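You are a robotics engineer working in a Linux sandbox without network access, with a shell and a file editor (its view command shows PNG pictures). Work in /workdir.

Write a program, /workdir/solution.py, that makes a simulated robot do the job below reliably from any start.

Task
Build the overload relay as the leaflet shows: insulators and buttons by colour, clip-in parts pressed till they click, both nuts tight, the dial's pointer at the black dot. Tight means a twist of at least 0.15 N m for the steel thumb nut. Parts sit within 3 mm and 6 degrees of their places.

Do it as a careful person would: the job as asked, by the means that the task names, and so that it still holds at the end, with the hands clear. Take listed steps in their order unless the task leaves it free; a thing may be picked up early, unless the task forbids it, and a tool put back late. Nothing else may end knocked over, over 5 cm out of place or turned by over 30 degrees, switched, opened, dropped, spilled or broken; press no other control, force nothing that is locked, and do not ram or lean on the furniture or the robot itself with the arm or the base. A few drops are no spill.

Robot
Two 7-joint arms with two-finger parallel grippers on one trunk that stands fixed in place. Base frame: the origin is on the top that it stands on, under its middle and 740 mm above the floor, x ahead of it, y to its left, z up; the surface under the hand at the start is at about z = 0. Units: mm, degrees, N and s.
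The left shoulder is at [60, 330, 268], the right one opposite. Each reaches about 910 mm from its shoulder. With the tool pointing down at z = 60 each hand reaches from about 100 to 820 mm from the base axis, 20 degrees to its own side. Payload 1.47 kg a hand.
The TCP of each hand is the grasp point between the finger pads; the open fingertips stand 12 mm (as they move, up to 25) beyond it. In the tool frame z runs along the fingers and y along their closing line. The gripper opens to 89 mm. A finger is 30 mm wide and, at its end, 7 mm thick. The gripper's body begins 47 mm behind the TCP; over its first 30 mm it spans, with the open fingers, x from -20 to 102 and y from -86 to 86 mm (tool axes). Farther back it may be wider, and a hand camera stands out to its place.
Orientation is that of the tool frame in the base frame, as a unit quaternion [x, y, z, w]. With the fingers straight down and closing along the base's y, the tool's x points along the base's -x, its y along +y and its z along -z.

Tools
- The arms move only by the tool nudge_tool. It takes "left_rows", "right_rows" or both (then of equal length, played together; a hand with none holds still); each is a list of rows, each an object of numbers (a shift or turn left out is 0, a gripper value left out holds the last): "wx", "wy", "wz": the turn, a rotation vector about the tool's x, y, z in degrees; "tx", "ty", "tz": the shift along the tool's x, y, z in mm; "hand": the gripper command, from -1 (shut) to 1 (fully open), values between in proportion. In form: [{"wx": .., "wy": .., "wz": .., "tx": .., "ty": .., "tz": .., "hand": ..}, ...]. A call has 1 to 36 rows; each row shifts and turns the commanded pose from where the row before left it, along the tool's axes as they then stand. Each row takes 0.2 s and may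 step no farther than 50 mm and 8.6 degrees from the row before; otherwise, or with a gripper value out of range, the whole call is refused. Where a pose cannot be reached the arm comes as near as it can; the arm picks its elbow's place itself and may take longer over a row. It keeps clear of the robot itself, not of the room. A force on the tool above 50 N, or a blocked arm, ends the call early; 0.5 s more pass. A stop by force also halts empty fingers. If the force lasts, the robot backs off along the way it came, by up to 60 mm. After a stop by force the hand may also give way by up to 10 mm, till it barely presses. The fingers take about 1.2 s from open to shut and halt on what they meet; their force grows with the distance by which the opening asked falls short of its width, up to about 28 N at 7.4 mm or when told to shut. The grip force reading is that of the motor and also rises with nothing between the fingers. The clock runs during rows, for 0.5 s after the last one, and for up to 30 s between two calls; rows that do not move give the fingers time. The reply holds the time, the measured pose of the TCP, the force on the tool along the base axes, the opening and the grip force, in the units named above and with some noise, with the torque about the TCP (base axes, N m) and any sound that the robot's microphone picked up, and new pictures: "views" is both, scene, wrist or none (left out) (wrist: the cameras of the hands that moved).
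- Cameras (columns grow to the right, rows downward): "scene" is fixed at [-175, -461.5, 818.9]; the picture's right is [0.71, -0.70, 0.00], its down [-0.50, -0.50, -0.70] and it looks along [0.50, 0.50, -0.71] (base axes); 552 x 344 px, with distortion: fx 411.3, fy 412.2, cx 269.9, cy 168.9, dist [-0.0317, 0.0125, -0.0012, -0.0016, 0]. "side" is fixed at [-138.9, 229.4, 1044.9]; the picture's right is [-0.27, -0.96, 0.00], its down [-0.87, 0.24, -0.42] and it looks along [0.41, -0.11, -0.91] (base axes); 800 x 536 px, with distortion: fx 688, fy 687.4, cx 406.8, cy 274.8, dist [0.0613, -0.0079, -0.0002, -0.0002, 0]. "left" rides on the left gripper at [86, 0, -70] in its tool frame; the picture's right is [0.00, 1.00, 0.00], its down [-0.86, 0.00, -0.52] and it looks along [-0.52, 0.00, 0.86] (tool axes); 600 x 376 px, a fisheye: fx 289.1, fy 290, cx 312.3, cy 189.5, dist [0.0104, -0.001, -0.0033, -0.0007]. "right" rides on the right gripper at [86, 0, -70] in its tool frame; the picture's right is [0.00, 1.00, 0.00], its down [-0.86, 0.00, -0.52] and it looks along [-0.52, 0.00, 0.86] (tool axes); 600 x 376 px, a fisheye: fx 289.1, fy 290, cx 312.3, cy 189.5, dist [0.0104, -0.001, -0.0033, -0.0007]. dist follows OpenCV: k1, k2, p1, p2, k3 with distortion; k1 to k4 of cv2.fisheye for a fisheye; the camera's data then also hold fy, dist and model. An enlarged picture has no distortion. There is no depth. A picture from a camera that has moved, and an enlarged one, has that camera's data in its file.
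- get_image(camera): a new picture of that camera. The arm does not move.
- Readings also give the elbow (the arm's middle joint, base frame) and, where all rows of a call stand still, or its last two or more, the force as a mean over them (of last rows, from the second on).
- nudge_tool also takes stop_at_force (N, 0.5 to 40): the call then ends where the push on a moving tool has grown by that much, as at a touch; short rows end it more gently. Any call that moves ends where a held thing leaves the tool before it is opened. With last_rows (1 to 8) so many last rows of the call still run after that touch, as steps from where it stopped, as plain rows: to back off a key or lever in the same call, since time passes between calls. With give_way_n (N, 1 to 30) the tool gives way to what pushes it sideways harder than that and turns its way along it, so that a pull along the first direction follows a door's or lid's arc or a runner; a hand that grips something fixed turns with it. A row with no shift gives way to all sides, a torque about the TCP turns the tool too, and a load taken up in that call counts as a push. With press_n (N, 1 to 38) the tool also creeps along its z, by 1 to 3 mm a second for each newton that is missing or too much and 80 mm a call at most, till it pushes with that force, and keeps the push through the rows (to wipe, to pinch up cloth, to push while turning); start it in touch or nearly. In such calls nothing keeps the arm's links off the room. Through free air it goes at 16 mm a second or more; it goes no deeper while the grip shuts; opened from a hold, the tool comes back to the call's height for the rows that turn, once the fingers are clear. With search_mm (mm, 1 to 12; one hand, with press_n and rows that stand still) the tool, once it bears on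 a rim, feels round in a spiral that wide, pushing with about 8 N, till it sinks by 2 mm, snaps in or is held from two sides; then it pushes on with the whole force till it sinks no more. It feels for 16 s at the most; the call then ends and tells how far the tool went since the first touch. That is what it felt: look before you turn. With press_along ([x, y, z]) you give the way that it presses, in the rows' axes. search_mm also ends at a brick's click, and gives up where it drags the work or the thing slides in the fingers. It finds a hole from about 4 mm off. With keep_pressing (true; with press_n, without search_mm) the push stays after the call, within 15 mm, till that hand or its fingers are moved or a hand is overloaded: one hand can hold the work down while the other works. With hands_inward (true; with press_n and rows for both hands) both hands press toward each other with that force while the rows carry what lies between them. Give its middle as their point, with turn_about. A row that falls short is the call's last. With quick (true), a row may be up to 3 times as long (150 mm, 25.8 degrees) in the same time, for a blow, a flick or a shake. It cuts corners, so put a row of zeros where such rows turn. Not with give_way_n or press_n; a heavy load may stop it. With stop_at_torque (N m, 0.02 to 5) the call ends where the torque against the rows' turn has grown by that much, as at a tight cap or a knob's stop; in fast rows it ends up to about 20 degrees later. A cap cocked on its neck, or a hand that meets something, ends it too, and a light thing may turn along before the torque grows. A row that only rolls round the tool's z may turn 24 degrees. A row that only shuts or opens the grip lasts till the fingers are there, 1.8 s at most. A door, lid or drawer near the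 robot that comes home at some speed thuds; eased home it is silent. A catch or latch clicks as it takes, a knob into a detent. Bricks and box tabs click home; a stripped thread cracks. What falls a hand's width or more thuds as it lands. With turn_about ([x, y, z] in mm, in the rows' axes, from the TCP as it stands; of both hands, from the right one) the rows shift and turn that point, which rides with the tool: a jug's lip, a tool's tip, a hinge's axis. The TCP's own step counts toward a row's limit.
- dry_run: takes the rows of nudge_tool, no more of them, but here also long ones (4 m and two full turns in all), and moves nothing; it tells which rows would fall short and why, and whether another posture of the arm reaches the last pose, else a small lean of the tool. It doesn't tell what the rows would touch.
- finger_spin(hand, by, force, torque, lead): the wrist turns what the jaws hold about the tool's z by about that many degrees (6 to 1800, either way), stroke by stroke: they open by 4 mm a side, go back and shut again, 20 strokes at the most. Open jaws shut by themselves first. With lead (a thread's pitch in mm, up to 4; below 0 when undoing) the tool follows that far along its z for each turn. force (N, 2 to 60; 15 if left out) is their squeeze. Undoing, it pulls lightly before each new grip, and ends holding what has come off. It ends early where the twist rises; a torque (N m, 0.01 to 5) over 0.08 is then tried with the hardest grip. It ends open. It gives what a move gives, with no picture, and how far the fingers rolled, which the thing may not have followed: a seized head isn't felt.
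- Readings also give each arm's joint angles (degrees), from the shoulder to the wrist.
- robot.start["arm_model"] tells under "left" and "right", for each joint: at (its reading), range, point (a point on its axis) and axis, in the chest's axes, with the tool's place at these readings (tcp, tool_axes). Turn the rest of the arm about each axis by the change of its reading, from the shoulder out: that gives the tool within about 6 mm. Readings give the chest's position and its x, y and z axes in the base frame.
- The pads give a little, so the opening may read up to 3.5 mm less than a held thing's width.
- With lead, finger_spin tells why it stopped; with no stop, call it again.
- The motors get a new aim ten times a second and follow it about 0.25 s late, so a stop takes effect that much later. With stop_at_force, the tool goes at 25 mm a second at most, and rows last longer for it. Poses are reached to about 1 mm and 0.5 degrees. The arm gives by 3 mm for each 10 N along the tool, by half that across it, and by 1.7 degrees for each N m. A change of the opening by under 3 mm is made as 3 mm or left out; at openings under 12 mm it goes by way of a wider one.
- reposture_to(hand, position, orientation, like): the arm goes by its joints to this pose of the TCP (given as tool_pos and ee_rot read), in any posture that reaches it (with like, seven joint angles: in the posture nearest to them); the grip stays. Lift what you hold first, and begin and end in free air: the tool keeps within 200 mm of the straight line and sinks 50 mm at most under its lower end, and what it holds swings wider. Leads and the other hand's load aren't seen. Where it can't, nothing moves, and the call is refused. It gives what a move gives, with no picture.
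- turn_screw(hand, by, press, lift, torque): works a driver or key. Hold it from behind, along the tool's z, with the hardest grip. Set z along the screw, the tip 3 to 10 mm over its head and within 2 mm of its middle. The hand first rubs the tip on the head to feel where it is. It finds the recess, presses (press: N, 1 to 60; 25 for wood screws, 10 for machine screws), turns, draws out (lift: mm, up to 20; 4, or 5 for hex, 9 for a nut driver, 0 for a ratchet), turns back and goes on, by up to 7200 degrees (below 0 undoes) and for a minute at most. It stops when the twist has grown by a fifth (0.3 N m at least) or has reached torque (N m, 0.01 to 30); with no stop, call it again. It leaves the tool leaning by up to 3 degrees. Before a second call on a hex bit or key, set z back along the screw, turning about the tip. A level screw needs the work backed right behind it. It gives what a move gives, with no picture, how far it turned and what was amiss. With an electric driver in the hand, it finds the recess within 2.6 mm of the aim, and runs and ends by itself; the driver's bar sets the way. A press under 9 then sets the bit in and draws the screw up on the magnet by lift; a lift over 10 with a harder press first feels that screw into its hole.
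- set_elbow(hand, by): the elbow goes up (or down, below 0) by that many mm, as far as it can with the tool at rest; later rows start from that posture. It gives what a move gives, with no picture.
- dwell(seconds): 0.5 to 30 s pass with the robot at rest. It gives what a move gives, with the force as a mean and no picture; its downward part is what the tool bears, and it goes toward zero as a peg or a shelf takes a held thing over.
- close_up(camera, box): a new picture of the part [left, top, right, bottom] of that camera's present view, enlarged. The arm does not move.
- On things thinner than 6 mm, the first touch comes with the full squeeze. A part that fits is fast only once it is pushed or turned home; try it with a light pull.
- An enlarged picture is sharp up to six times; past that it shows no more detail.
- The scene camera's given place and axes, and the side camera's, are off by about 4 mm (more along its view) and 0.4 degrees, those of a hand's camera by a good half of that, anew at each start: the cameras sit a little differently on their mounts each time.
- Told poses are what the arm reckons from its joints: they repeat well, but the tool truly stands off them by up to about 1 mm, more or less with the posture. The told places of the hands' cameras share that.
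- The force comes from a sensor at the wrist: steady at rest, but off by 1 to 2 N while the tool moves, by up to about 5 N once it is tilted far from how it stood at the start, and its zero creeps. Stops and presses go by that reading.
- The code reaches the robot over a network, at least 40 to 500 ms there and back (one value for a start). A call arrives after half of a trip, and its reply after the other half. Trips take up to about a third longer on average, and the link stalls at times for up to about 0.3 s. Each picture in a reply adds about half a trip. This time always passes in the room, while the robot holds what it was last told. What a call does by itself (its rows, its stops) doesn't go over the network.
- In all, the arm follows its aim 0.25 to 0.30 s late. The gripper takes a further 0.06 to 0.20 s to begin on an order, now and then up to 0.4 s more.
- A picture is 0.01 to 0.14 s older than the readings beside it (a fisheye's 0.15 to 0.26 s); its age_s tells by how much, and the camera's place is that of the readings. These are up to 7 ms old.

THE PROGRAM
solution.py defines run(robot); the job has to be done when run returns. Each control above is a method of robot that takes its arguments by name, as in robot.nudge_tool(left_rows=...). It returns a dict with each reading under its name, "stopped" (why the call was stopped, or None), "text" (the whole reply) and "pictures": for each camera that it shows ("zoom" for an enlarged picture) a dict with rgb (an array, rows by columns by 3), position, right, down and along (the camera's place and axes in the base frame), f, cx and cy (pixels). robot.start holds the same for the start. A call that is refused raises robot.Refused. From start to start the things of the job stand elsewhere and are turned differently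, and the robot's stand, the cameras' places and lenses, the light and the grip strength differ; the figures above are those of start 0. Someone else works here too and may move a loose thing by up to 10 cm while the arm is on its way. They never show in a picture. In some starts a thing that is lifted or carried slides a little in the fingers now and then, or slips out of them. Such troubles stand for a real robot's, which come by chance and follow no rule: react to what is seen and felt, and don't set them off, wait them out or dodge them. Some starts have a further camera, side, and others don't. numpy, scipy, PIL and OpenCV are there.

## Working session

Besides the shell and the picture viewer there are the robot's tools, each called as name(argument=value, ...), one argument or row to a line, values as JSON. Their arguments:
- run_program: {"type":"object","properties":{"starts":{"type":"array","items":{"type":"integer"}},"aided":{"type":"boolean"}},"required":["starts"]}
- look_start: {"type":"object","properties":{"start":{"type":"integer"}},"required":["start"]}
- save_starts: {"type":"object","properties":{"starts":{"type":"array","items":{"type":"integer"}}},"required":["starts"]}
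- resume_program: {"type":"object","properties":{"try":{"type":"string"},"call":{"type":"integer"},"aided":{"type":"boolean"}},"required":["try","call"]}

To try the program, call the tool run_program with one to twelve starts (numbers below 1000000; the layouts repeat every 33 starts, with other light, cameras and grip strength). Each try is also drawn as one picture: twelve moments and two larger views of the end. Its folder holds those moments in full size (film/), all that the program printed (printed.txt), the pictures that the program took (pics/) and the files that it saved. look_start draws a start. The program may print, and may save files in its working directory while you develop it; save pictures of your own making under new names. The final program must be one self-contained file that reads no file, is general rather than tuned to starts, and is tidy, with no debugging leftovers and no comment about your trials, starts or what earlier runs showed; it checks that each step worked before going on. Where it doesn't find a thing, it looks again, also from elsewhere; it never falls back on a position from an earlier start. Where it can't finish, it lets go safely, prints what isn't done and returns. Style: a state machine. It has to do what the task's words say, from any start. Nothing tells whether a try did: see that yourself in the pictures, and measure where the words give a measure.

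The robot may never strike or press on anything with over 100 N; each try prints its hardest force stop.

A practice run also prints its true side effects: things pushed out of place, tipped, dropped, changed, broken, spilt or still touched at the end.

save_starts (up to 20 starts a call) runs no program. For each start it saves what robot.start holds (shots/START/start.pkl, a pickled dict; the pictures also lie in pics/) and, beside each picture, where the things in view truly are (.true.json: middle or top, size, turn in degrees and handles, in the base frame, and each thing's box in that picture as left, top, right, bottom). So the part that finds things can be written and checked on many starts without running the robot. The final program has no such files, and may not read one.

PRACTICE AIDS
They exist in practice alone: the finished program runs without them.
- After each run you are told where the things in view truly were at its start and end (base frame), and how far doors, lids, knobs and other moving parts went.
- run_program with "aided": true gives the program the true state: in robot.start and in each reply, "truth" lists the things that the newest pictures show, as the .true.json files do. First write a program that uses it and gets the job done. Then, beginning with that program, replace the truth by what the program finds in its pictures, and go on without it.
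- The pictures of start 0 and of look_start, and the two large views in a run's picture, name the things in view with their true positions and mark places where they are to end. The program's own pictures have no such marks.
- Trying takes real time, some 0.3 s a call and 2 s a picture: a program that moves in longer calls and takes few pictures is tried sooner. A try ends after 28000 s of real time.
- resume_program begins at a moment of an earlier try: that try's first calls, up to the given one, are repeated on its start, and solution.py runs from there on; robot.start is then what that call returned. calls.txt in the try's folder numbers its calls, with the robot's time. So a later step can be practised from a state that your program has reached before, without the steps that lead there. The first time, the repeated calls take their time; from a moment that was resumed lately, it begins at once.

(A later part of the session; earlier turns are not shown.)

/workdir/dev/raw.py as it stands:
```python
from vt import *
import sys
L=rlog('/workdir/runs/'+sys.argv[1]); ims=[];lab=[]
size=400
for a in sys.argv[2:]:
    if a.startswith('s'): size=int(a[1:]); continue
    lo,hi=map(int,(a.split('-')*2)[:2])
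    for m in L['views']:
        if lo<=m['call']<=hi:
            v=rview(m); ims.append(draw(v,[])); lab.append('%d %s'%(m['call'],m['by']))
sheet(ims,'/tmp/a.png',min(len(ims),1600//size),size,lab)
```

View /workdir/runs/042_start142/film.png

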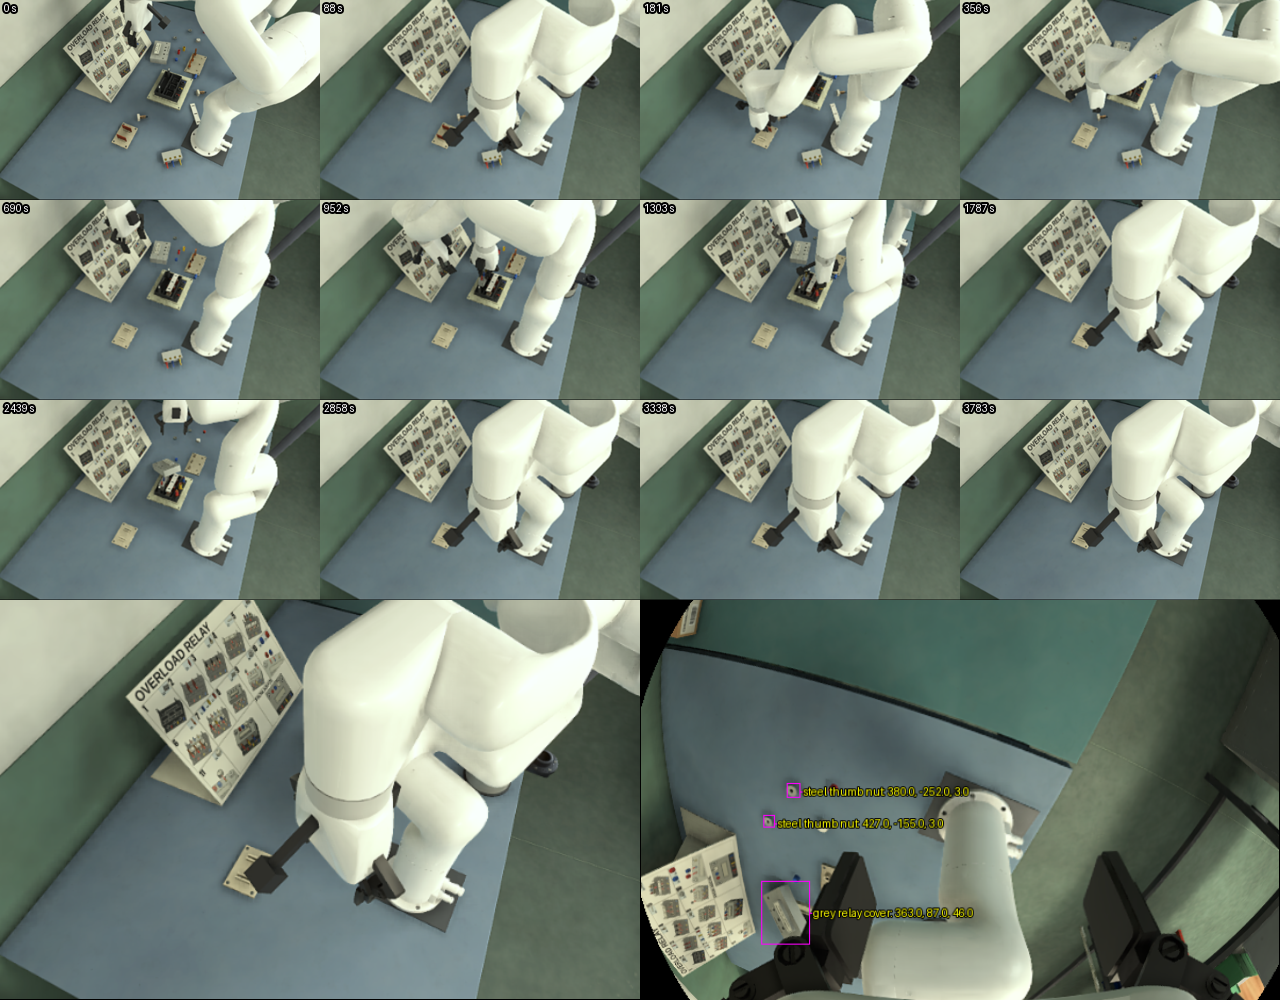

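```bash
cd /workdir && grep -n "studied" runs/042_start142/log.txt | cut -c1-150 | head; sed -n '836,870p' runs/042_start142/calls.txt | cut -c1-140; cd dev; python raw.py 042_start142 s400 854 857 860 2>&1 | tail -3
```

```text
167:[413]   studied contact block [197.5 418.6   9. ] [0. 1. 0.] 0.91 0.1 -1.4
186:[457]   studied contact block [405.6 334.4  10.5] [0. 1. 0.] 0.92 0.2 0.1
323:[751]   studied blue insulator [359.4 -91.8   3.8] [-0.01  1.    0.03] 0.9 1.5 -0.7
359:[860]   studied cover [365.4  89.7  28.1] [-0.15 -0.07  0.99] 0.04 9.8 0.4
360:[874]   studied cover [361.3  92.1  28. ] [-0.16 -0.05  0.99] 0.1 9.8 0.2
361:[883]   studied cover [362.8  91.6  27.8] [-0.12 -0.1   0.99] 0.06 9.0 0.0
362:[903]   studied cover [366.4  89.9  27.4] [-0.07 -0.15  0.99] -0.01 9.6 -0.4
363:[916]   studied cover [275.7 121.1  20.8] [0.02 0.1  1.  ] -0.04 5.5 -7.0
364:[925]   studied cover [361.3  92.7  27.6] [0.04 0.14 0.99] 0.05 8.4 -0.2
365:[945]   studied cover [361.8  84.1  28.9] [-0.08  0.07  0.99] 0.02 6.1 1.2
836 1554.0 s close_up
837 1559.0 s reposture_to
838 1563.1 s reposture_to
839 1565.4 s dwell
840 1567.2 s nudge_tool
841 1569.5 s reposture_to
842 1571.4 s nudge_tool
843 1572.8 s dwell
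844 1573.1 s close_up
845 1574.1 s close_up
846 1580.4 s close_up
847 1586.3 s close_up
848 1590.6 s close_up
849 1598.1 s reposture_to
850 1601.5 s reposture_to
851 1604.4 s reposture_to
852 1606.2 s reposture_to
853 1607.5 s dwell
854 1607.9 s close_up
855 1611.5 s reposture_to
856 1612.8 s dwell
857 1613.2 s close_up
858 1616.7 s reposture_to
859 1618.1 s dwell
860 1618.4 s close_up
861 1626.4 s reposture_to
862 1627.8 s reposture_to
863 1629.2 s reposture_to
864 1632.1 s reposture_to
865 1634.0 s reposture_to
866 1635.2 s reposture_to
867 1636.5 s dwell
868 1636.9 s close_up
869 1642.3 s reposture_to
870 1643.7 s dwell
```

```bash
cd /workdir && cat src/s3_models.py src/s3_parts.py
```

```text
# ---------------------------------------------------------------------------------------
# The bench and the parts. The bench frame lies on the table under the fixture's middle,
# x to the right, y toward the wall. A part's frame lies under its middle, as it is built in.
# ---------------------------------------------------------------------------------------

SIDES = (-1, 1)
POLES = (-40.0, 0.0, 40.0)
PHASES = ("red", "yellow", "blue")
STEMS = (-26.0, -3.0, 24.0)
STEM_COLOURS = ("red", "blue", "brass")
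STUDS = (-55.0, 55.0)
PIN_ROW, HEATER_ROW, STUD_ROW = -43.0, -6.5, 34.0
FLOOR = 15.0
TABLE_LOW, TABLE_HIGH = np.array([-615, -385]), np.array([615, 425])


def plate(width, depth, height):
    corners = [(i * (width / 2 - 7), j * (depth / 2 - 7)) for i in SIDES for j in SIDES]
    return ([box(width, depth, 0, height, "cream", rounding=1.0)]
            + [cylinder(7.5, height + 0.2, height + 0.2, "grey", at) for at in corners])


HOUSING = ([box(132, 108, 10, 15.2, "black", edges=""), box(132.1, 84.2, 10, 36.1, "black", (0, 12), 0.8, "t"),
            box(126.1, 41.1, 36, 36, "black", (0, HEATER_ROW)), box(126.1, 34, 36, 36, "black", (0, STUD_ROW))]
           + [cylinder(15.9, 15, 27.4, "black", (u, PIN_ROW), 0.8, "ts") for u in POLES]
           + [box(8.15, 18.15, 15.4, 15.4, colour, (u + 14, PIN_ROW)) for u, colour in zip(POLES, PHASES)]
           + [cylinder(11.3, 15, 62, "black", (u, STUD_ROW), 0.5, "ts") for u in STUDS]
           + [cylinder(6.05, 62, 74.7, "grey", (u, STUD_ROW), 1.0, "ts") for u in STUDS])
FIXTURE = Shape(plate(184, 156, 10) + [box(145, 121, 10, 15, "cream", edges="")] + HOUSING, 3.0)
PIN_STAND = Shape(plate(136, 76, 8)
                  + [cylinder(16, 8, 20, "cream", (u, 20), 0.5, "ts") for u in (-44, 0, 44)]
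                  + [cylinder(7, 8, 18, "cream", (u, -20), 0.5, "ts") for u in (-44, 0, 44)], 3.0)
BARRIER_STAND = Shape(plate(96, 68, 8) + [box(11, 34, 8, 18, "cream", (u, 0), edges="") for u in (-22, 22)], 3.0)
PIN_STAND_AT, BARRIER_STAND_AT = shift(195, -58), shift(-290, 82)
LEAFLET = Shape([box(420, 300, -3, 0, "white", (0, 150), edges="")], leeway=8)
LEAFLET_LEAN = shift(z=2) @ turn(x=60)
LEAFLET_FACES = (LEAFLET_LEAN, LEAFLET_LEAN @ shift(y=300) @ turn(x=-142), shift(z=3))
ARM_PLATE = Shape([box(170, 132, -10, 0, "black", (-5, 0))], 3.0)
ARM_FOOT = Shape([cylinder(128, 0, 12, edges=""), cylinder(94, 0, 150, edges=""), box(44, 56, 10, 60, at=(-68, 0), edges="")])
MAST_FOOT = Shape([cylinder(110, -10, 36, edges=""), cylinder(84, 0, 105, edges=""),
                   box(184, 58, 100, 120, at=(-21, 0), edges="")], leeway=4)
MAST = Shape([cylinder(42, 0, 900, edges="")], leeway=8)
MAST_AT = shift(1, 0, 110) @ turn(y=-14.5)

BARRIER = Shape([box(3, 40, 0, 34, "rust", rounding=0.6)], 1.5)
HEATER = Shape([box(24, 20.1, 0, 10, "white", rounding=1.0), box(6.2, 16.2, 10, 35, "copper", rounding=0.5, edges="t"),
                box(1.6, 12, 35, 42.5, "steel", edges="s"), box(1.5, 9, 42.5, 44, "steel", edges="t")]
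               + [box(6.7, 16.8, z - 0.9, z + 0.9, "copper", rounding=0.3) for z in 12.7 + 3.215 * np.arange(7)]
               + [cylinder(4.8, 10.1, 10.1, "steel", (8 * i, 0)) for i in SIDES], 1.5)
TRIP_BAR = Shape([box(104, 20, 0, 8, "white")] + [box(4, 13.2, 8, 8, "hole", (u, 0)) for u in POLES]
                 + [box(4, 13.2, 0, 0, "hole", (u, 0), edges="b") for u in POLES], leeway=2)
BLOCK = Shape([box(72, 24, 0, 36, "grey", rounding=1.0), box(4.1, 7.8, 0.2, 8, "grey", (38.05, 0), 0.3)]
              + [cylinder(9, 36, 44, colour, (u, 0), 0.2, "ts") for u, colour in zip(STEMS, STEM_COLOURS)]
              + [cylinder(5.45, 44, 59, colour, (u, 0), 1.5, "ts") for u, colour in zip(STEMS, STEM_COLOURS)]
              + [box(7.95, 24.4, 25, 32.9, "brass", (u, 0)) for u in (-27, -9, 9, 27)])
PIN = Shape([cylinder(8, 0, 12, "copper", rounding=1.5, edges="bs"), cylinder(13, 12, 20, "copper", rounding=0.2),
             cylinder(8, 20, 53.7, "copper", rounding=1.5, edges="ts")], 1.0)
COVER = Shape([box(132, 84, 0, 29, "grey", edges="tb"), box(78, 26, 29, 39, "grey", (3, -15), 1.0, "ts"),
               box(71.3, 20, 39.2, 39.2, "white", (3, -15)), cylinder(4.4, 29.1, 29.1, "black", (24, 37.5))]
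              + [cylinder(7.2, 29, 29, "hole", (u, 22)) for u in STUDS]
              + [cylinder(9, 29, 29, "hole", (u, 22)) for u in STEMS])
NUT = Shape([cylinder(21.3, 2.9, 12, "steel"), cylinder(13.3, 0, 2.9, "steel", edges="bs"), cylinder(6.6, 11.3, 11.3),
             cylinder(21, 12.01, 12.01, "bright", edges=""), cylinder(6.6, 12.04, 12.04, "hole", edges=""),
             cylinder(21, 2.89, 2.89, "bright", edges=""), cylinder(6.6, 0, 0, "hole", edges="b")], 1.0)
INSULATORS = {colour: Shape([cylinder(12.6, 0, 24, colour, rounding=0.4), cylinder(8.4, 23.1, 23.1),
                             cylinder(8.5, 24.01, 24.01, "hole", edges="")], 1.0) for colour in PHASES}
STEM_HOLE = [cylinder(6, 0.9, 0.9, edges="b"), cylinder(6, 0, 0, "hole", edges="")]
BUTTONS = {colour: Shape([cylinder(14.8, 0, 8, colour, edges="bs"), cylinder(14.3, 8, 11.7, colour, edges="ts"),
                          cylinder(12.5, 11.7, 13, colour, edges="t")] + STEM_HOLE, 1.0) for colour in STEM_COLOURS[:2]}
DIAL = Shape([cylinder(23.1, 0, 9, "white", edges="bs"), cylinder(22.6, 9, 11, "white", edges="t"),
              cylinder(20.6, 11, 12, "white", edges="t"), box(2, 9.2, 12.2, 12.2, "black", (0, 5.6))] + STEM_HOLE, 1.0)


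def fingertip(gap):
    """How far the fingertips stand beyond the TCP at an opening."""
    return np.sqrt(53 ** 2 - (gap / 2 - 9.5) ** 2) - 28


def hand_shape(gap):
    """What of a hand can hide something from a camera, in the tool frame."""
    tip = fingertip(gap)
    solids = [box(60, 104, -150, -47, at=(5, 0), edges=""), box(164, 34, -121, -82, at=(24, 0), edges="")]
    for side in SIDES:
        solids += [box(32, 6.5, tip - 42, tip, at=(0, side * (gap / 2 + 3.25)), edges=""),
                   box(24, 12.5, tip - 42, tip - 10, at=(0, side * (gap / 2 + 6.25)), edges=""),
                   box(32, 20, tip - 80, tip - 39, at=(0, side * (gap / 2 + 10)), edges=""),
                   box(22, 52, tip - 90, tip - 48, at=(0, side * (gap / 2 + 26)), edges="")]
    return Shape(solids, leeway=0.8)


def hand_balls(gap):
    """Rows of centre and radius that fill the hand, in the tool frame."""
    tip, half = fingertip(gap), gap / 2
    finger = ([(x, half + 3, tip - z, 3) for x in np.linspace(-13, 13, 7) for z in (3, 8)]
              + [(x, half + 6.3, tip - z, 6.3) for x in (-10, 0, 10) for z in (15, 22, 29, 36)]
              + [(x, half + 10.5, tip - 46, 8) for x in (-8, 8)]
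              + [(0, half + 25, tip - 60, 11), (0, half + 38, tip - 75, 15)])
    body = ([(x, y, -60, 13) for x in (-11, 5, 21) for y in np.linspace(-39, 39, 5)]
            + [(3, y, -85, 31) for y in (-23, 0, 23)] + [(1, y, -120, 38) for y in (-14, 14)]
            + [(-45, y, z, 16) for y in (-8, 8) for z in (-93, -110)]
            + [(92, 0, -82, 19), (72, 0, -100, 10), (55, 0, -112, 10)])
    return np.concatenate([finger, np.array(finger) * (1, -1, 1, 1), body])


# ---------------------------------------------------------------------------------------
# The kinds of parts: how they lie, how they are taken and where they go
# ---------------------------------------------------------------------------------------

UPRIGHT = np.eye(4)
POINTING_DOWN = turn(y=180)


def spun(attitude, period, pitch=12):
    return [turn(z=angle) @ attitude for angle in np.arange(0, period, pitch)]


ONE_WAY, TWO_WAYS, ROUND = [UPRIGHT], spun(UPRIGHT, 360, 180), spun(UPRIGHT, 360, 15)
ON_RIM_OR_TOP = [spun(turn(x=90), 360, 15), [turn(x=180)]]


def either_way_up(symmetries, height):
    return symmetries + [symmetry @ shift(z=height) @ turn(y=180) for symmetry in symmetries]


class Use(enum.Enum):
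    """What a hold serves for: to fit the part, to pass it to the other hand, to tip it over or to move it."""

    FIT, PASS, TIP, MOVE = range(4)


class Hold:
    """A way to take a part. tool is the tool's pose in the part's frame.

    In a leaning hold the lower corners of the fingertips reach as deep as the upright tips would,
    and the tips' edges cross the part's middle higher up, by rise.
    """

    def __init__(self, use, pointing, closing, width, tips, cost=0.0, rolls=TWO_WAYS, lean=0.0, rise=4.0):
        self.use = Use.MOVE if use is Use.FIT and abs(lean) > 15 else use
        self.width, self.cost, self.rolls = width, cost + abs(lean) / 3, rolls
        pose = shift(*tips)
        pose[:3, :3] = np.array([np.cross(closing, pointing), closing, pointing]).T
        sine, cosine = abs(np.sin(np.radians(lean))), np.cos(np.radians(lean))
        forward = np.sign(lean) * cosine * max(16 - rise / max(sine, 0.01), 0)
        self.tool = pose @ shift(forward, 0, -16 * sine) @ turn(y=lean) @ shift(z=-fingertip(width))

    def bites(self, shape):
        """Whether both pads touch the part well within their rims."""
        pad = np.mgrid[-14:15, 0:1, -16:-1].reshape(3, -1).T + (0, self.width / 2, fingertip(self.width))
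        return all(shape.distance(apply(self.tool, pad * (1, side, 1))).min() < 0.04 for side in SIDES)


def leaning(*hold):
    return [Hold(*hold, lean=lean) for lean in range(-36, 37, 12)]


def squat_holds(width, height):
    """More holds on a squat round part: shallow ones, to get it out of a corner, and those for when
    it lies on its rim or its top, in which it turns upright as the camera is raised."""
    return ([Hold(Use.MOVE, -Z, turn(z=yaw)[:3, 0], width, (0, 0, 1.2), 2, lean=lean, rise=height - 4.6)
             for lean in (21, 27, 33) for yaw in (0, 5, 10)]
            + [Hold(Use.TIP, -Y, -X, width, (0, -3, 16), 0, ONE_WAY),
               Hold(Use.TIP, Z, X, width, (0, width / 2 - 14, height - 0.8), -4, ONE_WAY, lean=-14)])


def moving_holds(shape):
    """Holds along the axes of a part, down to those with no more than an edge of the pads on it."""
    holds = []
    for (axis, closing, across), side in itertools.product(itertools.permutations((X, Y, Z)), SIDES):
        flats = {solid: (solid.half * (Z if solid.is_round and not closing @ Z else 1)) for solid in shape.bodies}
        low = min((solid.centre - flat) @ across for solid, flat in flats.items()) - 12.5
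        high = max((solid.centre + flat) @ across for solid, flat in flats.items()) + 12.5
        for middle in np.linspace(low, high, 2 * int((high - low) / 22) + 3):
            inside = [solid for solid in flats if abs(solid.centre @ across - middle) < solid.half @ across + 17.5]
            ends = [max(inside, key=lambda solid: (end * solid.centre + solid.half) @ closing) for end in SIDES]
            faces = [(solid.centre + end * solid.half) @ closing for solid, end in zip(ends, SIDES)]
            solid = min(ends, key=lambda solid: solid.half @ across)
            overhang = abs(middle - solid.centre @ across) - flats[solid] @ across
            depth = min(solid.half @ axis - 0.7, 8 - flats[solid] @ axis, 2.5)
            if overhang < 13 and np.ptp(faces) < 80:
                tips = (solid.centre @ axis + side * depth) * axis + middle * across + np.mean(faces) * closing
                cost = 6 + abs(middle - shape.centre @ across) / 8
                holds += [Hold(Use.MOVE, side * axis, closing, np.ptp(faces), tips, cost, lean=lean)
                          for lean in ((0, -24, 24) if overhang < 1 else (0,))]
    return holds


class Kind:
    """laid, fallen: groups of the ways it rests when laid out, and of those only after a fall.

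    symmetries: the moves that leave it as it is; likenesses: those that leave its outer form.
    """

    def __init__(self, name, shape, tint, laid, fallen, symmetries, holds, likenesses=None):
        self.name, self.shape, self.tint, self.laid, self.attitudes = name, shape, tint, laid, laid + fallen
        self.symmetries, self.likenesses = symmetries, likenesses or symmetries
        self.holds = sorted((hold for hold in holds + moving_holds(shape) if hold.bites(shape)), key=lambda hold: hold.cost)

    def levelled(self, pose):
        """A pose, turned about the part's middle into the nearest attitude in which it rests."""
        ups = np.array([(group[0] @ likeness)[2, :3] for group in self.attitudes for likeness in self.likenesses])
        up = pose[:3, :3] @ ups[np.argmax(ups @ pose[2, :3])]
        pivot = shift(*apply(pose, self.shape.centre))
        return pivot @ turn(*unit(np.cross(up, Z)) * angle_between(up, Z)) @ inverse(pivot) @ pose


class Thing:
    """A part at a pose; merit tells how well a picture bore that out."""

    def __init__(self, kind, pose, merit=1.0, is_fitted=False):
        self.kind, self.name, self.shape, self.pose, self.merit = kind, kind.name, kind.shape, pose, merit
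        self.is_fitted = is_fitted

    @property
    def centre(self):
        return apply(self.pose, self.shape.centre)


KINDS = {kind.name: kind for kind in [
    Kind("barrier", BARRIER, "rust", [spun(UPRIGHT, 180), spun(turn(y=90), 180)], [], either_way_up(TWO_WAYS, 34),
         leaning(Use.FIT, -Z, X, 3, (0, 0, 23)) + leaning(Use.PASS, X, Y, 40, (0.8, 0, 4), 1)
         + leaning(Use.PASS, -Y, X, 3, (0, 9, 3), 1)),
    Kind("heater", HEATER, "copper", [spun(UPRIGHT, 180), spun(turn(x=95), 360)], [spun(turn(y=108), 360)], TWO_WAYS,
         leaning(Use.FIT, -Z, X, 6.7, (0, 0, 24)) + leaning(Use.PASS, -Y, X, 24, (0, -5, 2), 1)
         + leaning(Use.PASS, -X, Y, 20.1, (-5, 0, 2), 1)),
    Kind("trip bar", TRIP_BAR, "white", [spun(UPRIGHT, 180, 6)], [spun(turn(x=90), 180, 6)], either_way_up(TWO_WAYS, 8),
         leaning(Use.FIT, -Z, Y, 20, (0, 0, 1.5)) + leaning(Use.PASS, -Y, Z, 8, (38, -5, 4), 1)),
    Kind("contact block", BLOCK, "red", [spun(attitude, 360, 8) for attitude in (UPRIGHT, turn(x=90), turn(x=-90))],
         [spun(turn(y=-90), 360, 8)], ONE_WAY,
         leaning(Use.FIT, -Z, Y, 24, (0, 0, 23)) + leaning(Use.PASS, -X, Y, 24, (18, 0, 2), 1)
         + leaning(Use.PASS, -Y, X, 72, (0, -8, 26), 1, ONE_WAY) + leaning(Use.PASS, Y, -X, 72, (0, 8, 26), 1, ONE_WAY)),
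    Kind("copper pin", PIN, "copper", [ONE_WAY, spun(turn(x=93), 360)], [], ROUND,
         leaning(Use.FIT, -Z, X, 8, (0, 0, 23)) + leaning(Use.PASS, -Y, X, 13, (0, -3, 4), 1)),
    *[Kind(f"{colour} insulator", shape, colour, [ONE_WAY, spun(turn(x=90), 180, 15)], [], either_way_up(ROUND, 24),
           leaning(Use.FIT, -Z, X, 12.6, (0, 0, 14)) + leaning(Use.PASS, -Y, X, 12.6, (0, -4, -6), 1))
      for colour, shape in INSULATORS.items()],
    Kind("cover", COVER, "grey", [spun(UPRIGHT, 360, 6)], [], ONE_WAY, leaning(Use.FIT, -Z, Y, 26, (0, -15, 30.5))),
    Kind("thumb nut", NUT, "grey", [ONE_WAY], ON_RIM_OR_TOP, ROUND,
         leaning(Use.FIT, -Z, X, 21.3, (0, 0, 3)) + squat_holds(21.3, 12)),
    *[Kind(f"{colour} button", shape, colour, [ONE_WAY], ON_RIM_OR_TOP, ROUND,
           leaning(Use.FIT, -Z, X, 14.8, (0, 0, 2.5)) + squat_holds(14.8, 13)) for colour, shape in BUTTONS.items()],
    Kind("dial", DIAL, "white", [ROUND], ON_RIM_OR_TOP, ONE_WAY,
         leaning(Use.FIT, -Z, Y, 22.9, (0, 0, 2.5)) + squat_holds(22.9, 12), likenesses=ROUND)]}


class Job:
    """A part to be fitted: its seat in the bench frame, and how far over it the part meets its guides.

    push: the fingers' opening and the height on the part at which they can press it from above.
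    """

    def __init__(self, name, u, v, z, entry, fastening, push=None):
        self.kind, self.seat, self.entry, self.fastening, self.push = KINDS[name], shift(u, v, z), entry, fastening, push


JOBS = ([Job("barrier", u, HEATER_ROW, FLOOR, 21, "lay") for u in (-20, 20)]
        + [Job("heater", u, HEATER_ROW, FLOOR, 7, "clip") for u in POLES]
        + [Job("trip bar", 0, HEATER_ROW, 50, 9, "lay"), Job("contact block", 0, STUD_ROW, FLOOR, 9, "clip", (14, 36))]
        + [Job("copper pin", u, PIN_ROW, FLOOR, 12, "clip") for u in POLES]
        + [Job(f"{colour} insulator", u, PIN_ROW, 35, 34, "lay") for u, colour in zip(POLES, PHASES)]
        + [Job("cover", 0, 12, 36, 14, "lay")]
        + [Job("thumb nut", u, STUD_ROW, 65, 10, "screw") for u in STUDS]
        + [Job(f"{colour} button", u, STUD_ROW, 65, 9, "clip", (0, 13)) for colour, u in zip(BUTTONS, STEMS)]
        + [Job("dial", STEMS[2], STUD_ROW, 66, 8, "clip", (0, 12))])
```

View /tmp/a.png

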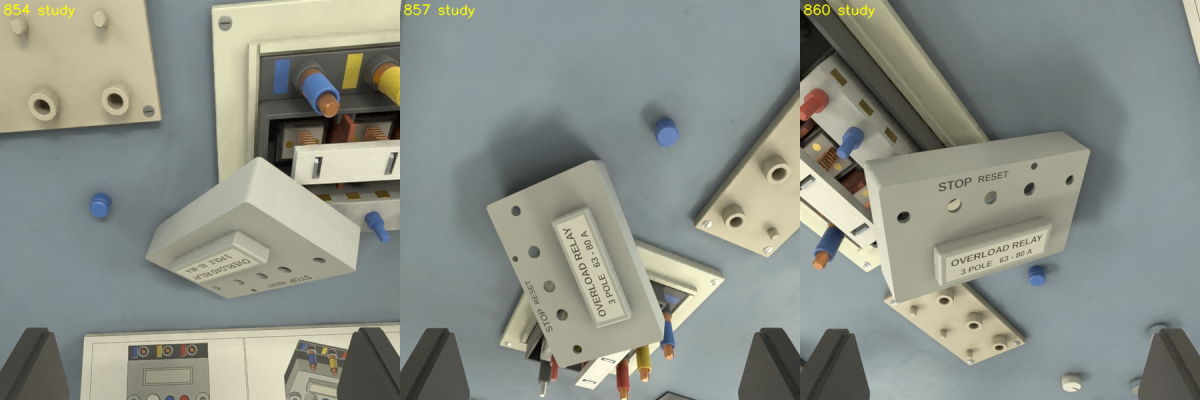

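```bash
cd /workdir && cat src/sb_carry.py src/sc_fit.py
```

```text
# ---------------------------------------------------------------------------------------
# Picking parts up, passing them from hand to hand and putting them down
# ---------------------------------------------------------------------------------------

BACKS = (0, 8, 20, 40, 70)
SLIDES = [shift(x, 0, z) @ turn(y=angle) for x, z, angle in itertools.product((0, -4, 4), (0, -4, 4, 8), (0, -12, 12))]


def tools_for(kind, hold, pose):
    """The different tool poses that take a part by a hold."""
    tools = np.array([pose @ likeness @ hold.tool @ roll for roll in hold.rolls
                      for likeness in (kind.symmetries if hold.use is Use.FIT else kind.likenesses)])
    return tools[np.unique(np.round(tools.reshape(-1, 16) + 1e-4, 2), axis=0, return_index=True)[1]]


def backed_off(tool, way):
    """A tool comes and goes along its axis, or straight down and up if it hardly leans."""
    return shift(z=way) @ tool if tool[2, 2] < -0.95 else tool @ shift(z=-way)


def tracks_of(tools, backs=BACKS):
    return np.array([[backed_off(tool, way) for way in backs] for tool in tools])


def tilts(tools):
    return np.degrees(np.arccos(np.clip(-tools[:, 2, 2], -1, 1)))


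class Carrier:
    def __init__(self, rig):
        self.rig, self.world = rig, rig.world
        self.hand = self.thing = self.hold = self.grasp = None
        self.failed_picks = {hand: [] for hand in HANDS}

    @property
    def in_hand(self):
        """The held part's pose in the tool frame."""
        return self.rig.loads[self.hand][1]

    @property
    def held(self):
        return self.rig.tool(self.hand) @ self.in_hand

    def plan_pick(self, thing):
        """The hand, hold, tool pose and opening to take a part with, and the posture over it."""
        self.rig.make_room(thing.centre)
        best = (np.inf,)
        for hold, room in itertools.product(thing.kind.holds, (7, 3.5, 2)):
            least = hold.cost + 6 / room
            tools = tools_for(thing.kind, hold, thing.pose)
            tools = tools[tilts(tools) < 50]
            for hand in HANDS if len(tools) and least < best[0] else ():
                opening = min(hold.width + 2 * room, WIDEST)
                failures = [sum(0.9 ** max(apart(tool, failed)) for failed in self.failed_picks[hand]) for tool in tools]
                costs = least + tilts(tools) / 20 + 5 * np.array(failures)
                found = self.rig.planner(hand, opening, but=thing).approach(tracks_of(tools), costs)
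                if found and found[1] < best[0]:
                    best = found[1], hand, hold, tools[found[0]], opening, found[2]
        if len(best) == 1:
            raise OutOfReach(f"no hand can take the {thing.name}")
        return best[1:]

    def pick(self, thing, hand, hold, tool, opening, posture):
        print("pick", thing.name, hand, hold.use.name, hold.width, round(hold.cost, 1), opening, posture.round())  #D
        grasp = inverse(thing.pose) @ tool
        self.failed_picks[hand].append(tool)
        self.rig.travel(hand, posture, opening)
        is_thin = thing.centre[2] - thing.shape.lowest(thing.pose) < 2.5
        for back in (thing.shape.reach + 5, -1.2 if is_thin else 0):
            view = self.rig.snap(hand, thing.centre, 2.2 * thing.shape.reach + 20)
            if share_in_view(view, self.world, thing) > 0.55:
                seen = recognise(view, self.world, thing)
                print("  seen", round(seen.merit, 2), np.round(examine.debug, 2), np.round(apart(seen.pose, thing.pose), 2))  #D
                if seen.merit < FAIR_MERIT:
                    raise Trouble(f"the {thing.name} is not where it was")
                thing.pose = seen.pose
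            self.rig.feel_way(hand, backed_off(thing.pose @ grasp, back))
        self.close_on(hand, thing, hold, thing.pose, grasp)
        self.failed_picks[hand].pop()
        self.world.things.remove(thing)
        self.rig.glide(hand, backed_off(self.rig.tool(hand), BACKS[-1]), 12)
        self.measure()

    def resting_attitude(self):
        """How the held part is best set down: with the tool upright, or leaning so that the part tips onto its base."""
        kind = self.thing.kind
        if self.hold.use is Use.TIP:
            return POINTING_DOWN @ turn(y=60) @ self.in_hand
        return min((group[0] @ likeness for group in kind.attitudes for likeness in kind.likenesses),
                   key=lambda attitude: (attitude @ self.grasp)[2, 2])

    def plan_setting_down(self):
        """A roomy place nearby; gives the tool's pose there and the posture over it."""
        rig, shape, bench = self.rig, self.thing.shape, self.world.bench
        spots = apply(bench, np.mgrid[-440:441:20, -240:141:20, 0:1].reshape(3, -1).T)
        keep_off = (self.world.bodies(), shape.reach), (self.world.leaflet, 60), (self.world.robot_posts, 110)
        room = np.min([body.distance(apply(inverse(pose), spots)) - least for bodies, least in keep_off for body, pose in bodies]
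                      + [np.linalg.norm((spots - arm.shoulder)[:, :2], axis=1) - 240 for arm in rig.arms.values()], 0)
        costs = np.linalg.norm(spots - rig.tool(self.hand)[:3, 3], axis=1) / 150 - np.minimum(room, 45) / 10
        planner = rig.planner(self.hand, min(self.hold.width + 10, WIDEST))
        attitude = self.resting_attitude()
        resting = shift(*-apply(attitude, shape.centre)[:2], -shape.lowest(attitude)) @ attitude
        for spot in spots[room > 8][np.argsort(costs[room > 8])][:80]:
            tools = shift(*spot) @ np.array(spun(resting, 360, 30)) @ inverse(self.in_hand)
            found = planner.approach([[shift(z=rise) @ tool for rise in (5, 30, 70)] for tool in tools], np.zeros(len(tools)))
            if found and found[1] < 3:
                return tools[found[0]], found[2]
        raise OutOfReach(f"there is no room to set the {self.thing.name} down")

    def set_down(self):
        """Sets the part on the table, where it will have to be looked at anew."""
        rig, hand, thing = self.rig, self.hand, self.thing
        tool, posture = self.plan_setting_down()
        resting = tool @ self.in_hand
        rig.travel(hand, posture)
        with contextlib.suppress(Trouble):
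            self.measure()
        rig.glide(hand, shift(z=45) @ resting @ inverse(self.in_hand))
        rig.touch(hand, shift(z=-8) @ resting @ inverse(self.in_hand), 3.0)
        print("  set down", resting[:3, 3].round(), (self.held - resting)[2, 3], rig.posture(hand).round())  #D
        self.confirm_hold()
        self.let_go(5)
        self.world.things.append(Thing(thing.kind, thing.kind.levelled(resting), FAIR_MERIT))
        rig.glide(hand, shift(z=BACKS[-1]) @ rig.tool(hand), 12)

    def meetings(self, grasp):
        """Costs and poses of the giving tool at which both tools lean alike, straight out from their shoulders."""
        centre = apply(self.in_hand, self.thing.shape.centre)
        for place in itertools.product((160, 210, 260, 310), (-100, -50, 0, 50, 100), (90, 130, 180, 240)):
            outward = unit([(place - self.rig.arms[hand].shoulder) * (1, 1, 0) for hand in (self.hand, other_hand(self.hand))])
            lean = min((1 - grasp[2, 2]) / (1 - outward[0] @ outward[1]), 1)
            tool = shift(*place)
            tool[:3, :3] = Rotation.align_vectors(lean ** 0.5 * outward - (1 - lean) ** 0.5 * Z, [Z, grasp[:3, 2]])[0].as_matrix()
            over_fixture = np.linalg.norm((tool - self.world.bench)[:2, 3]) < 110
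            yield place[2] / 80 + abs(place[1]) / 200 + 2 * over_fixture, tool @ shift(*-centre)

    def plan_passing(self):
        giver, taker = self.hand, other_hand(self.hand)
        own = hand_balls(self.hold.width + 6)
        options = [(cost + hold.cost - 2 * grasp[2, 0], tool, hold, grasp)
                   for hold in self.thing.kind.holds if hold.use is Use.FIT for grasp in tools_for(self.thing.kind, hold, self.in_hand)
                   if ball_gap(own, carry_balls(grasp[None], hand_balls(hold.width + 12))[0]) > 1
                   for cost, tool in self.meetings(grasp)]
        planner = self.rig.planner(giver, load=self.rig.loads[giver])
        for _, tool, hold, grasp in sorted(options, key=lambda option: option[0])[:400]:
            if self.world.clearance(carry_balls(np.array([tool, tool @ grasp]), own)).min() > TRAVEL_MARGIN + 6:
                giving = planner.approach(tracks_of([tool], (50, 25, 0)), [0], TRAVEL_MARGIN + 5)
                if giving and giving[1] < 2.5:
                    taking = self.rig.planner(taker, hold.width + 12, beside=[giving[2]]).approach(tracks_of([tool @ grasp]), [0])
                    if taking and taking[1] < 2.5:
                        return giving[2], taking[2], hold, inverse(self.in_hand) @ grasp
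        raise OutOfReach(f"the {self.thing.name} can't be passed to the other hand")

    def pass_over(self):
        giver, taker, shape, width = self.hand, other_hand(self.hand), self.thing.shape, self.hold.width
        giving, taking, hold, grasp = self.plan_passing()
        self.rig.travel(giver, giving)
        self.measure()
        print("pass", giving.round(), taking.round(), self.rig.tool(giver)[:3, 3].round())  #D
        self.rig.swing_open(taker, taking, hold.width + 12)
        pose = self.held
        for back in (25, 0):
            view = self.rig.snap(taker, apply(pose, shape.centre), 2 * shape.reach + 24)
            before = pose  #D
            guesses = [pose @ shift(*offset) for offset in itertools.product((0, -2.5, 2.5), repeat=3)]
            pose, share = best_fit([view], shape, guesses, np.diag([2, 2, 2, 1, 1, 1]))
            print("  offered", best_fit.count, round(share, 2), (inverse(before) @ pose)[:3, 3].round(2), turn_of(inverse(before) @ pose).round(1))  #D
            if share < FAIR_MERIT:
                raise Trouble(f"the {self.thing.name} is not where it is held out")
            self.rig.feel_way(taker, pose @ grasp @ shift(z=-back))
        self.close_on(taker, self.thing, hold, pose, grasp)
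        print("  forces", self.rig.force(giver), self.rig.force(taker))  #D
        self.rig.grip(giver, width + 8)
        self.rig.loads[giver] = None
        self.rig.glide(giver, self.rig.tool(giver) @ shift(z=-50), 10)
        self.measure()

    def close_on(self, hand, thing, hold, pose, grasp):
        in_hand, opening = inverse(self.rig.tool(hand)) @ pose, self.rig.gap(hand)
        self.rig.grip(hand, 0)
        print("  gap", self.rig.gap(hand), hold.width)  #D
        if not max(hold.width - 3.6, 0.4 * hold.width) < self.rig.gap(hand) < hold.width + 1.5:
            self.rig.grip(hand, opening)
            raise Trouble(f"the fingers did not close on the {thing.name}")
        self.hand, self.thing, self.hold, self.grasp = hand, thing, hold, grasp
        self.rig.loads[hand] = thing.shape, in_hand

    def is_holding(self):
        return self.hand is not None and self.rig.gap(self.hand) > 0.4 * self.hold.width

    def confirm_hold(self):
        if not self.is_holding():
            raise Trouble(f"the {self.thing.name} slipped from the fingers")

    def measure(self, views=None):
        """Looks how the part lies between the fingers, in which it may have slid."""
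        self.confirm_hold()
        shape = self.thing.shape
        views = views or [self.rig.snap(self.hand, apply(self.held, shape.centre), 2 * shape.reach + 20)]
        tool, pivot = self.rig.tool(self.hand), shift(z=fingertip(self.hold.width) - 5)
        spread = np.kron(np.eye(2), self.in_hand[:3, :3].T) @ np.diag([2.5, 1.5, 2.5 if len(views) > 1 else 1, 0.2, 5, 0.3])
        squaring = turn(*np.degrees(np.cross((self.in_hand @ self.grasp)[:3, 1], Y)))
        guesses = [tool @ pivot @ slide @ squaring @ inverse(pivot) @ self.in_hand for slide in SLIDES]
        pose, share = best_fit(views, shape, guesses, spread, self.world.bodies())
        print("  in hand", len(views), best_fit.count, [round(float(agreement([v], shape, pose, self.world.bodies())), 2) for v in views], (apply(inverse(tool) @ pose, shape.centre) - apply(self.in_hand, shape.centre)).round(2), turn_of(inverse(tool) @ pose @ inverse(self.in_hand)).round(1))  #D
        if share < FAIR_MERIT:
            raise Trouble(f"the {self.thing.name} does not lie in the fingers as it should")
        self.rig.loads[self.hand] = shape, inverse(tool) @ pose

    def let_go(self, room):
        self.rig.grip(self.hand, min(self.hold.width + 2 * room, WIDEST))
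        self.rig.loads[self.hand] = self.hand = None


# ---------------------------------------------------------------------------------------
# Fitting parts
# ---------------------------------------------------------------------------------------

HOVER, AIMING_HEIGHT = 100.0, 48.0
THREAD_START, PITCH, NUT_ROOM = 6.2, 1.0, 2.3
SNUG, TIGHTENINGS = 0.1, (0.3, 0.3, 0.24, 0.24, 0.19, 0.19)


class Fitter:
    """Fits the part that the carrier holds. seat: where it belongs, as that hand's camera sees it."""

    def __init__(self, rig, carrier, job):
        self.rig, self.carrier, self.world, self.job, self.hand = rig, carrier, rig.world, job, carrier.hand
        self.name, self.shape = job.kind.name, job.kind.shape
        rig.make_room(apply(self.world.bench, job.seat[:3, 3]))
        self.place, self.hover, self.room = self.plan()
        self.seat = self.world.bench @ self.place
        self.relay = Shape(HOUSING + [solid.shifted(done.seat[:3, 3]) for done in JOBS[:JOBS.index(job)]
                                      if done.fastening == "clip" for solid in done.kind.shape.solids])
        self.cameras = [self.hand]
        self.is_engaged, self.is_fastened = False, job.fastening == "lay"
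        rig.has_clicked = False
        self.ih = carrier.in_hand  #D
        print("  room", self.room, [round(float(self.world.clearance(carry_balls(self.over_seat(0)[None], hand_balls(carrier.hold.width + g)))[0]), 1) for g in (0, 2 * self.room)])  #D

    def plan(self):
        """Which way round the part goes in, the posture over it, and how far each finger may open there."""
        job, carrier = self.job, self.carrier
        places = np.array([job.seat @ symmetry for symmetry in job.kind.symmetries])
        tools = self.world.bench @ places @ inverse(carrier.in_hand)
        upright = tilts(tools) < (4 if job.fastening == "screw" else 30)
        tracks = [[shift(z=rise) @ tool for rise in np.linspace(0, HOVER - job.seat[2, 3], 7)] for tool in tools[upright]]
        for room, margin in ((5, 0.3), (3, 0.3), (2, 0.3), (2, -3)) if tracks else ():
            planner = self.rig.planner(self.hand, carrier.hold.width, carrier.hold.width + 2 * room)
            found = planner.approach(tracks, np.zeros(len(tracks)), margin)
            if found:
                return places[upright][found[0]], found[2], room
        raise OutOfReach(f"the {self.name} can't be brought to its seat as it is held")

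    def over_seat(self, height):
        return shift(z=height) @ self.seat @ inverse(self.carrier.in_hand)

    def height(self):
        return (self.carrier.held - self.seat)[2, 3]
#D
    def report(self, tag):  #D
        p = inverse(self.seat) @ self.rig.tool(self.hand) @ (shift(0, 0, self.ih[2, 3]) @ POINTING_DOWN if self.job.fastening == "screw" else self.ih)  #D
        print("   ", tag, p[:3, 3].round(1), turn_of(p).round(1), self.rig.force(self.hand).round(), round(self.rig.twist(self.hand), 3), "gap", self.rig.gap(self.hand), (self.rig.reading["stopped"] or "")[:70], self.rig.reading.get("heard", ""))  #D

    def bring(self):
        """Brings the part over its seat and measures both there, with both cameras."""
        rig, carrier = self.rig, self.carrier
        rig.travel(self.hand, self.hover)
        carrier.measure()
        with contextlib.suppress(OutOfReach):
            self.post_watcher()
        rig.glide(self.hand, self.over_seat(self.aiming_height()), 10)
        bench, views = self.both_views(carrier.held)
        carrier.measure(views)
        self.seat = bench @ self.place
        self.ih = carrier.in_hand  #D

    def aiming_height(self):
        return max(self.job.entry + 9, AIMING_HEIGHT - self.place[2, 3])

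    def post_watcher(self):
        """Brings the other hand's camera to where it sees the held part, across the sight of the first."""
        rig, watcher = self.rig, other_hand(self.hand)
        tool = self.over_seat(self.aiming_height())
        held = tool @ self.carrier.in_hand
        target = apply(held, (0, 0, 5))
        poses = looking_poses(target, 300, (55, 65, 45), 30.0)
        eyes = poses[:, :3, :3] @ LENS + poses[:, :3, 3]
        hand = [(hand_shape(rig.gap(self.hand)), tool)]
        hidden = np.array([behind_bodies(eye, apply(held, self.shape.point[::4]), hand).mean() for eye in eyes])
        crossing = 1 - (unit(eyes - target) @ unit(apply(tool, LENS) - target)) ** 2
        costs = np.repeat([0, 0.3, 0.6], len(poses) // 3) - 6 * np.minimum(4 * (1 - hidden), 1) * np.minimum(crossing / 0.7, 1)
        costs += 1.5 * (poses[:, :3, 1] @ tool[:3, 1]) ** 2
        postures, _ = rig.arms[self.hand].solve(np.array([rig.tool(self.hand), self.over_seat(0)]), [rig.posture(self.hand)] * 2)
        planner = rig.planner(watcher, WIDEST, beside=list(postures))
        points = target + list(itertools.product((-5, 5), repeat=3))
        self.cameras.append(rig.look_from({watcher: planner}, poses, costs, points, rig.swing_open))

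    def sight_relay(self, hand, part):
        """Where a hand's camera puts the relay, which has a little play in the fixture."""
        bench = self.world.bench
        view = self.rig.snap(hand, apply(bench, (0, 0, 25)), 230)
        clipped = [job.kind.shape for job in JOBS if job.fastening == "clip"]
        blockers = in_sight(view, self.world.bodies()[1:] + [(self.shape, part)])
        unclipped = [body for body in blockers if body[0] not in clipped] + [(self.shape, part)]
        fits = []
        for aside in itertools.product((0, -1.5, 1.5), repeat=2):
            guess = shift(*view.camera[:3, :2] @ aside) @ bench
            plate, rough = fit_pose([view], FIXTURE, guess, level_spread(bench, 2, 2, 0.3, 0.5), (2, 1.3, 1.3, 0.9), blockers)
            relay, fine = fit_pose([view], self.relay, plate, level_spread(bench, 1, 0.1, 0.05, 0.5), (1.5, 1, 0.7, 0.5), unclipped)
            fits.append((rough + fine, relay))
            if min(rough, fine) > 0.7:
                break
        share, relay = max(fits, key=lambda fit: fit[0])
        print("  fixture", hand, len(fits), round(share, 2), (inverse(bench) @ relay)[:3, 3].round(2), turn_of(inverse(bench) @ relay).round(2))  #D
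        return relay if share > 0.8 else bench

    def both_views(self, part):
        """Where the working hand's camera puts the relay, and both cameras' pictures of the part, made to agree on that."""
        relays = {hand: self.sight_relay(hand, part) for hand in self.cameras}
        views = [self.rig.snap(hand, apply(part, self.shape.centre), 2 * self.shape.reach + 20) for hand in self.cameras]
        for hand, view in zip(self.cameras, views):
            view.camera = relays[self.hand] @ inverse(relays[hand]) @ view.camera
        return relays[self.hand], views

    def bear_down(self, force, **options):
        self.rig.play(self.hand, [{}] * 8, press_n=force, press_along=(-self.rig.tool(self.hand)[2, :3]).tolist(), **options)
        self.report("press %d %s" % (force, list(options)[0][:4]))  #D

    def press(self, force):
        """Pushes straight down, giving way sideways, till the tool sinks no more or something clicks."""
        for _ in range(4):
            before = self.rig.tool(self.hand)
            self.bear_down(force, give_way_n=2)
            if self.rig.has_clicked or (before - self.rig.tool(self.hand))[2, 3] < 2:
                return

    def insert(self):
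        self.rig.feel_way(self.hand, self.over_seat(self.job.entry + 3))
        self.report("corrected")  #D
        self.sink()

    def sink(self):
        """Lowers the part in its guides, as far as it goes without force."""
        rig, job = self.rig, self.job
        entered = {"lay": max(job.entry / 7, 2), "clip": 4.5, "screw": THREAD_START + 2.0}[job.fastening]
        rig.touch(self.hand, self.over_seat(-4))
        self.report("touch")  #D
        self.carrier.confirm_hold()
        self.press(5)
        if self.height() > max(job.entry - 3, entered):
            self.bear_down(8, search_mm=3)
            self.press(5)
        for force in (10, 17):
            if entered < self.height() < job.entry - 3:
                self.press(force)
        if self.height() > entered and not rig.has_clicked:
            raise Trouble(f"the {self.name} does not go in")
        self.is_engaged = True

    def fasten(self):
        {"lay": self.release, "clip": self.clip, "screw": self.screw}[self.job.fastening]()

    def click_home(self, forces):
        for force in forces:
            if not self.rig.has_clicked:
                self.press(force)
        self.is_fastened = self.rig.has_clicked

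    def clip(self):
        """Presses till it clicks: in the grip, and then from above if the part would slide through the fingers."""
        self.click_home((10, 17, 22) if self.job.push else (10, 17, 24, 31, 38, 38))
        self.release()
        if self.job.push and not self.is_fastened:
            self.push_from_above()

    def upright_tool(self, z):
        """The tool, turned as it is, but pointing straight down at the seat."""
        return shift(*self.seat[:2, 3], z) @ turn(z=heading(-self.rig.tool(self.hand)[:, 0])) @ POINTING_DOWN

    def push_from_above(self):
        rig, (gap, top) = self.rig, self.job.push
        above, tool = rig.tool(self.hand), self.upright_tool(self.seat[2, 3] + top + fingertip(gap))
        rig.grip(self.hand, gap)
        rig.feel_way(self.hand, shift(z=25) @ tool)
        rig.touch(self.hand, shift(z=-3) @ tool)
        if (rig.tool(self.hand) - tool)[2, 3] < 10:
            self.click_home((17, 24, 31, 38, 38))
        rig.grip(self.hand, gap + 12)
        rig.back_off(self.hand, above, 20)

    def free_rolls(self):
        """The least and the most that the tool can be rolled from where it stands."""
        rig, arm = self.rig, self.rig.arms[self.hand]
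        rolls = np.arange(-240, 241, 6)
        postures = rig.posture(self.hand) + np.outer(rolls * arm.axes[6, 2], np.eye(7)[6])
        planner = rig.planner(self.hand, 12, beside=[rig.posture(other_hand(self.hand))])
        barred = (planner.clearance(postures, 0) < -1) | (postures[:, 6] < arm.low[6] + 15) | (postures[:, 6] > arm.high[6] - 15)
        return max(rolls[barred & (rolls < 0)], default=-246) + 6, min(rolls[barred & (rolls > 0)], default=246) - 6

    def stroke(self, begin, wrist, rows, torque):
        """Takes a new grip on the nut and turns it; tells whether the twist rose to a torque.

        The fingers open only just clear of the nut, for the stems and the label stand close.
        """
        rig, hand = self.rig, self.hand
        back = (wrist - rig.posture(hand)[6]) * rig.arms[hand].axes[6, 2]
        rig.play(hand, [grip_row(self.carrier.hold.width + 2 * NUT_ROOM)] + [{"wz": float(back / 11)}] * 11)
        rig.glide(hand, begin)
        rig.grip(hand, 0)
        self.carrier.confirm_hold()
        stopped = rig.play(hand, rows, stop_at_torque=torque)
        self.report("stroke %.2f" % torque)  #D
        return "torque" in (stopped or "")

    def screw(self):
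        """Runs the nut down stroke by stroke, then tightens it as hard as the grip allows."""
        rig, hand, height = self.rig, self.hand, self.height()
        least, most = self.free_rolls()
        first = max(least, min(most, 96) - 192)
        sweep = max(min(most - first, 192) // 12, 4) * 12
        print("  rolls", least, most, first, sweep)  #D
        wrist = rig.posture(hand)[6] + first * rig.arms[hand].axes[6, 2]
        start = self.upright_tool(rig.tool(hand)[2, 3]) @ turn(z=first)
        for turns in np.arange(0.3, 1.7 * THREAD_START / PITCH, sweep / 360):
            begin = shift(z=-min(turns * PITCH, height - 0.9)) @ start
            if self.stroke(begin, wrist, [{"wz": 12.0}] * (sweep // 12), SNUG):
                break
        self.is_fastened = any(self.stroke(begin, wrist, [{"wz": min(sweep / 36, 3.0)}] * 36, torque) for torque in TIGHTENINGS)
        self.room = NUT_ROOM
        self.release()

    def release(self):
        self.carrier.let_go(self.room)
        self.rig.back_off(self.hand, shift(z=HOVER - self.place[2, 3]) @ self.rig.tool(self.hand), 20)

    def sight_part(self):
        """How the part is seen to lie off its seat, if it is seen there. One camera alone hardly tells its distance."""
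        relay, views = self.both_views(self.seat)
        self.seat = relay @ self.place
        guesses = [self.seat @ shift(*offset) for offset in itertools.product((0, -4, 4), (0, -4, 4), (0, 4, 8, 14, 21))]
        pose, share = best_fit(views, self.shape, guesses, level_spread(self.seat, 1.5, 3, 3, 3), self.world.bodies())
        if len(views) == 1:
            ray = apply(pose, self.shape.centre) - views[0].eye
            doubt = 0.35 * np.linalg.norm(ray) / self.shape.reach
            pose = shift(*unit(ray) * np.clip(unit(ray) @ (self.seat - pose)[:3, 3], -doubt, doubt)) @ pose
        print("  seated", best_fit.count, round(share, 2), (inverse(self.seat) @ pose)[:3, 3].round(2), turn_of(inverse(self.seat) @ pose).round(1))  #D
        return inverse(self.seat) @ pose if share > FAIR_MERIT else None

    def inspect(self):
        """How the part lies off its seat; None if it is gone. A part that has clicked can at most be turned,
        and a tight nut can at most stand too high."""
        offset = self.sight_part()
        if self.job.fastening == "lay" or not self.is_fastened:
            return offset
        if offset is None:
            return np.eye(4)
        return turn(z=heading(offset[:, 0])) if self.job.fastening == "clip" else shift(z=max(offset[2, 3], 0))

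    def is_over_seat(self):
        return np.linalg.norm((self.rig.tool(self.hand) - self.seat)[:2, 3]) < 50

    def come_back(self):
        self.rig.swing_open(self.hand, self.hover, self.carrier.hold.width + 2 * self.room)

    def retake(self, offset):
        """Grips the part again where it stands in its guides."""
        carrier, pose = self.carrier, self.seat @ offset
        self.come_back()
        self.rig.feel_way(self.hand, pose @ carrier.grasp)
        carrier.close_on(self.hand, carrier.thing, carrier.hold, pose, carrier.grasp)
        self.ih = carrier.in_hand  #D
        self.sink()
```

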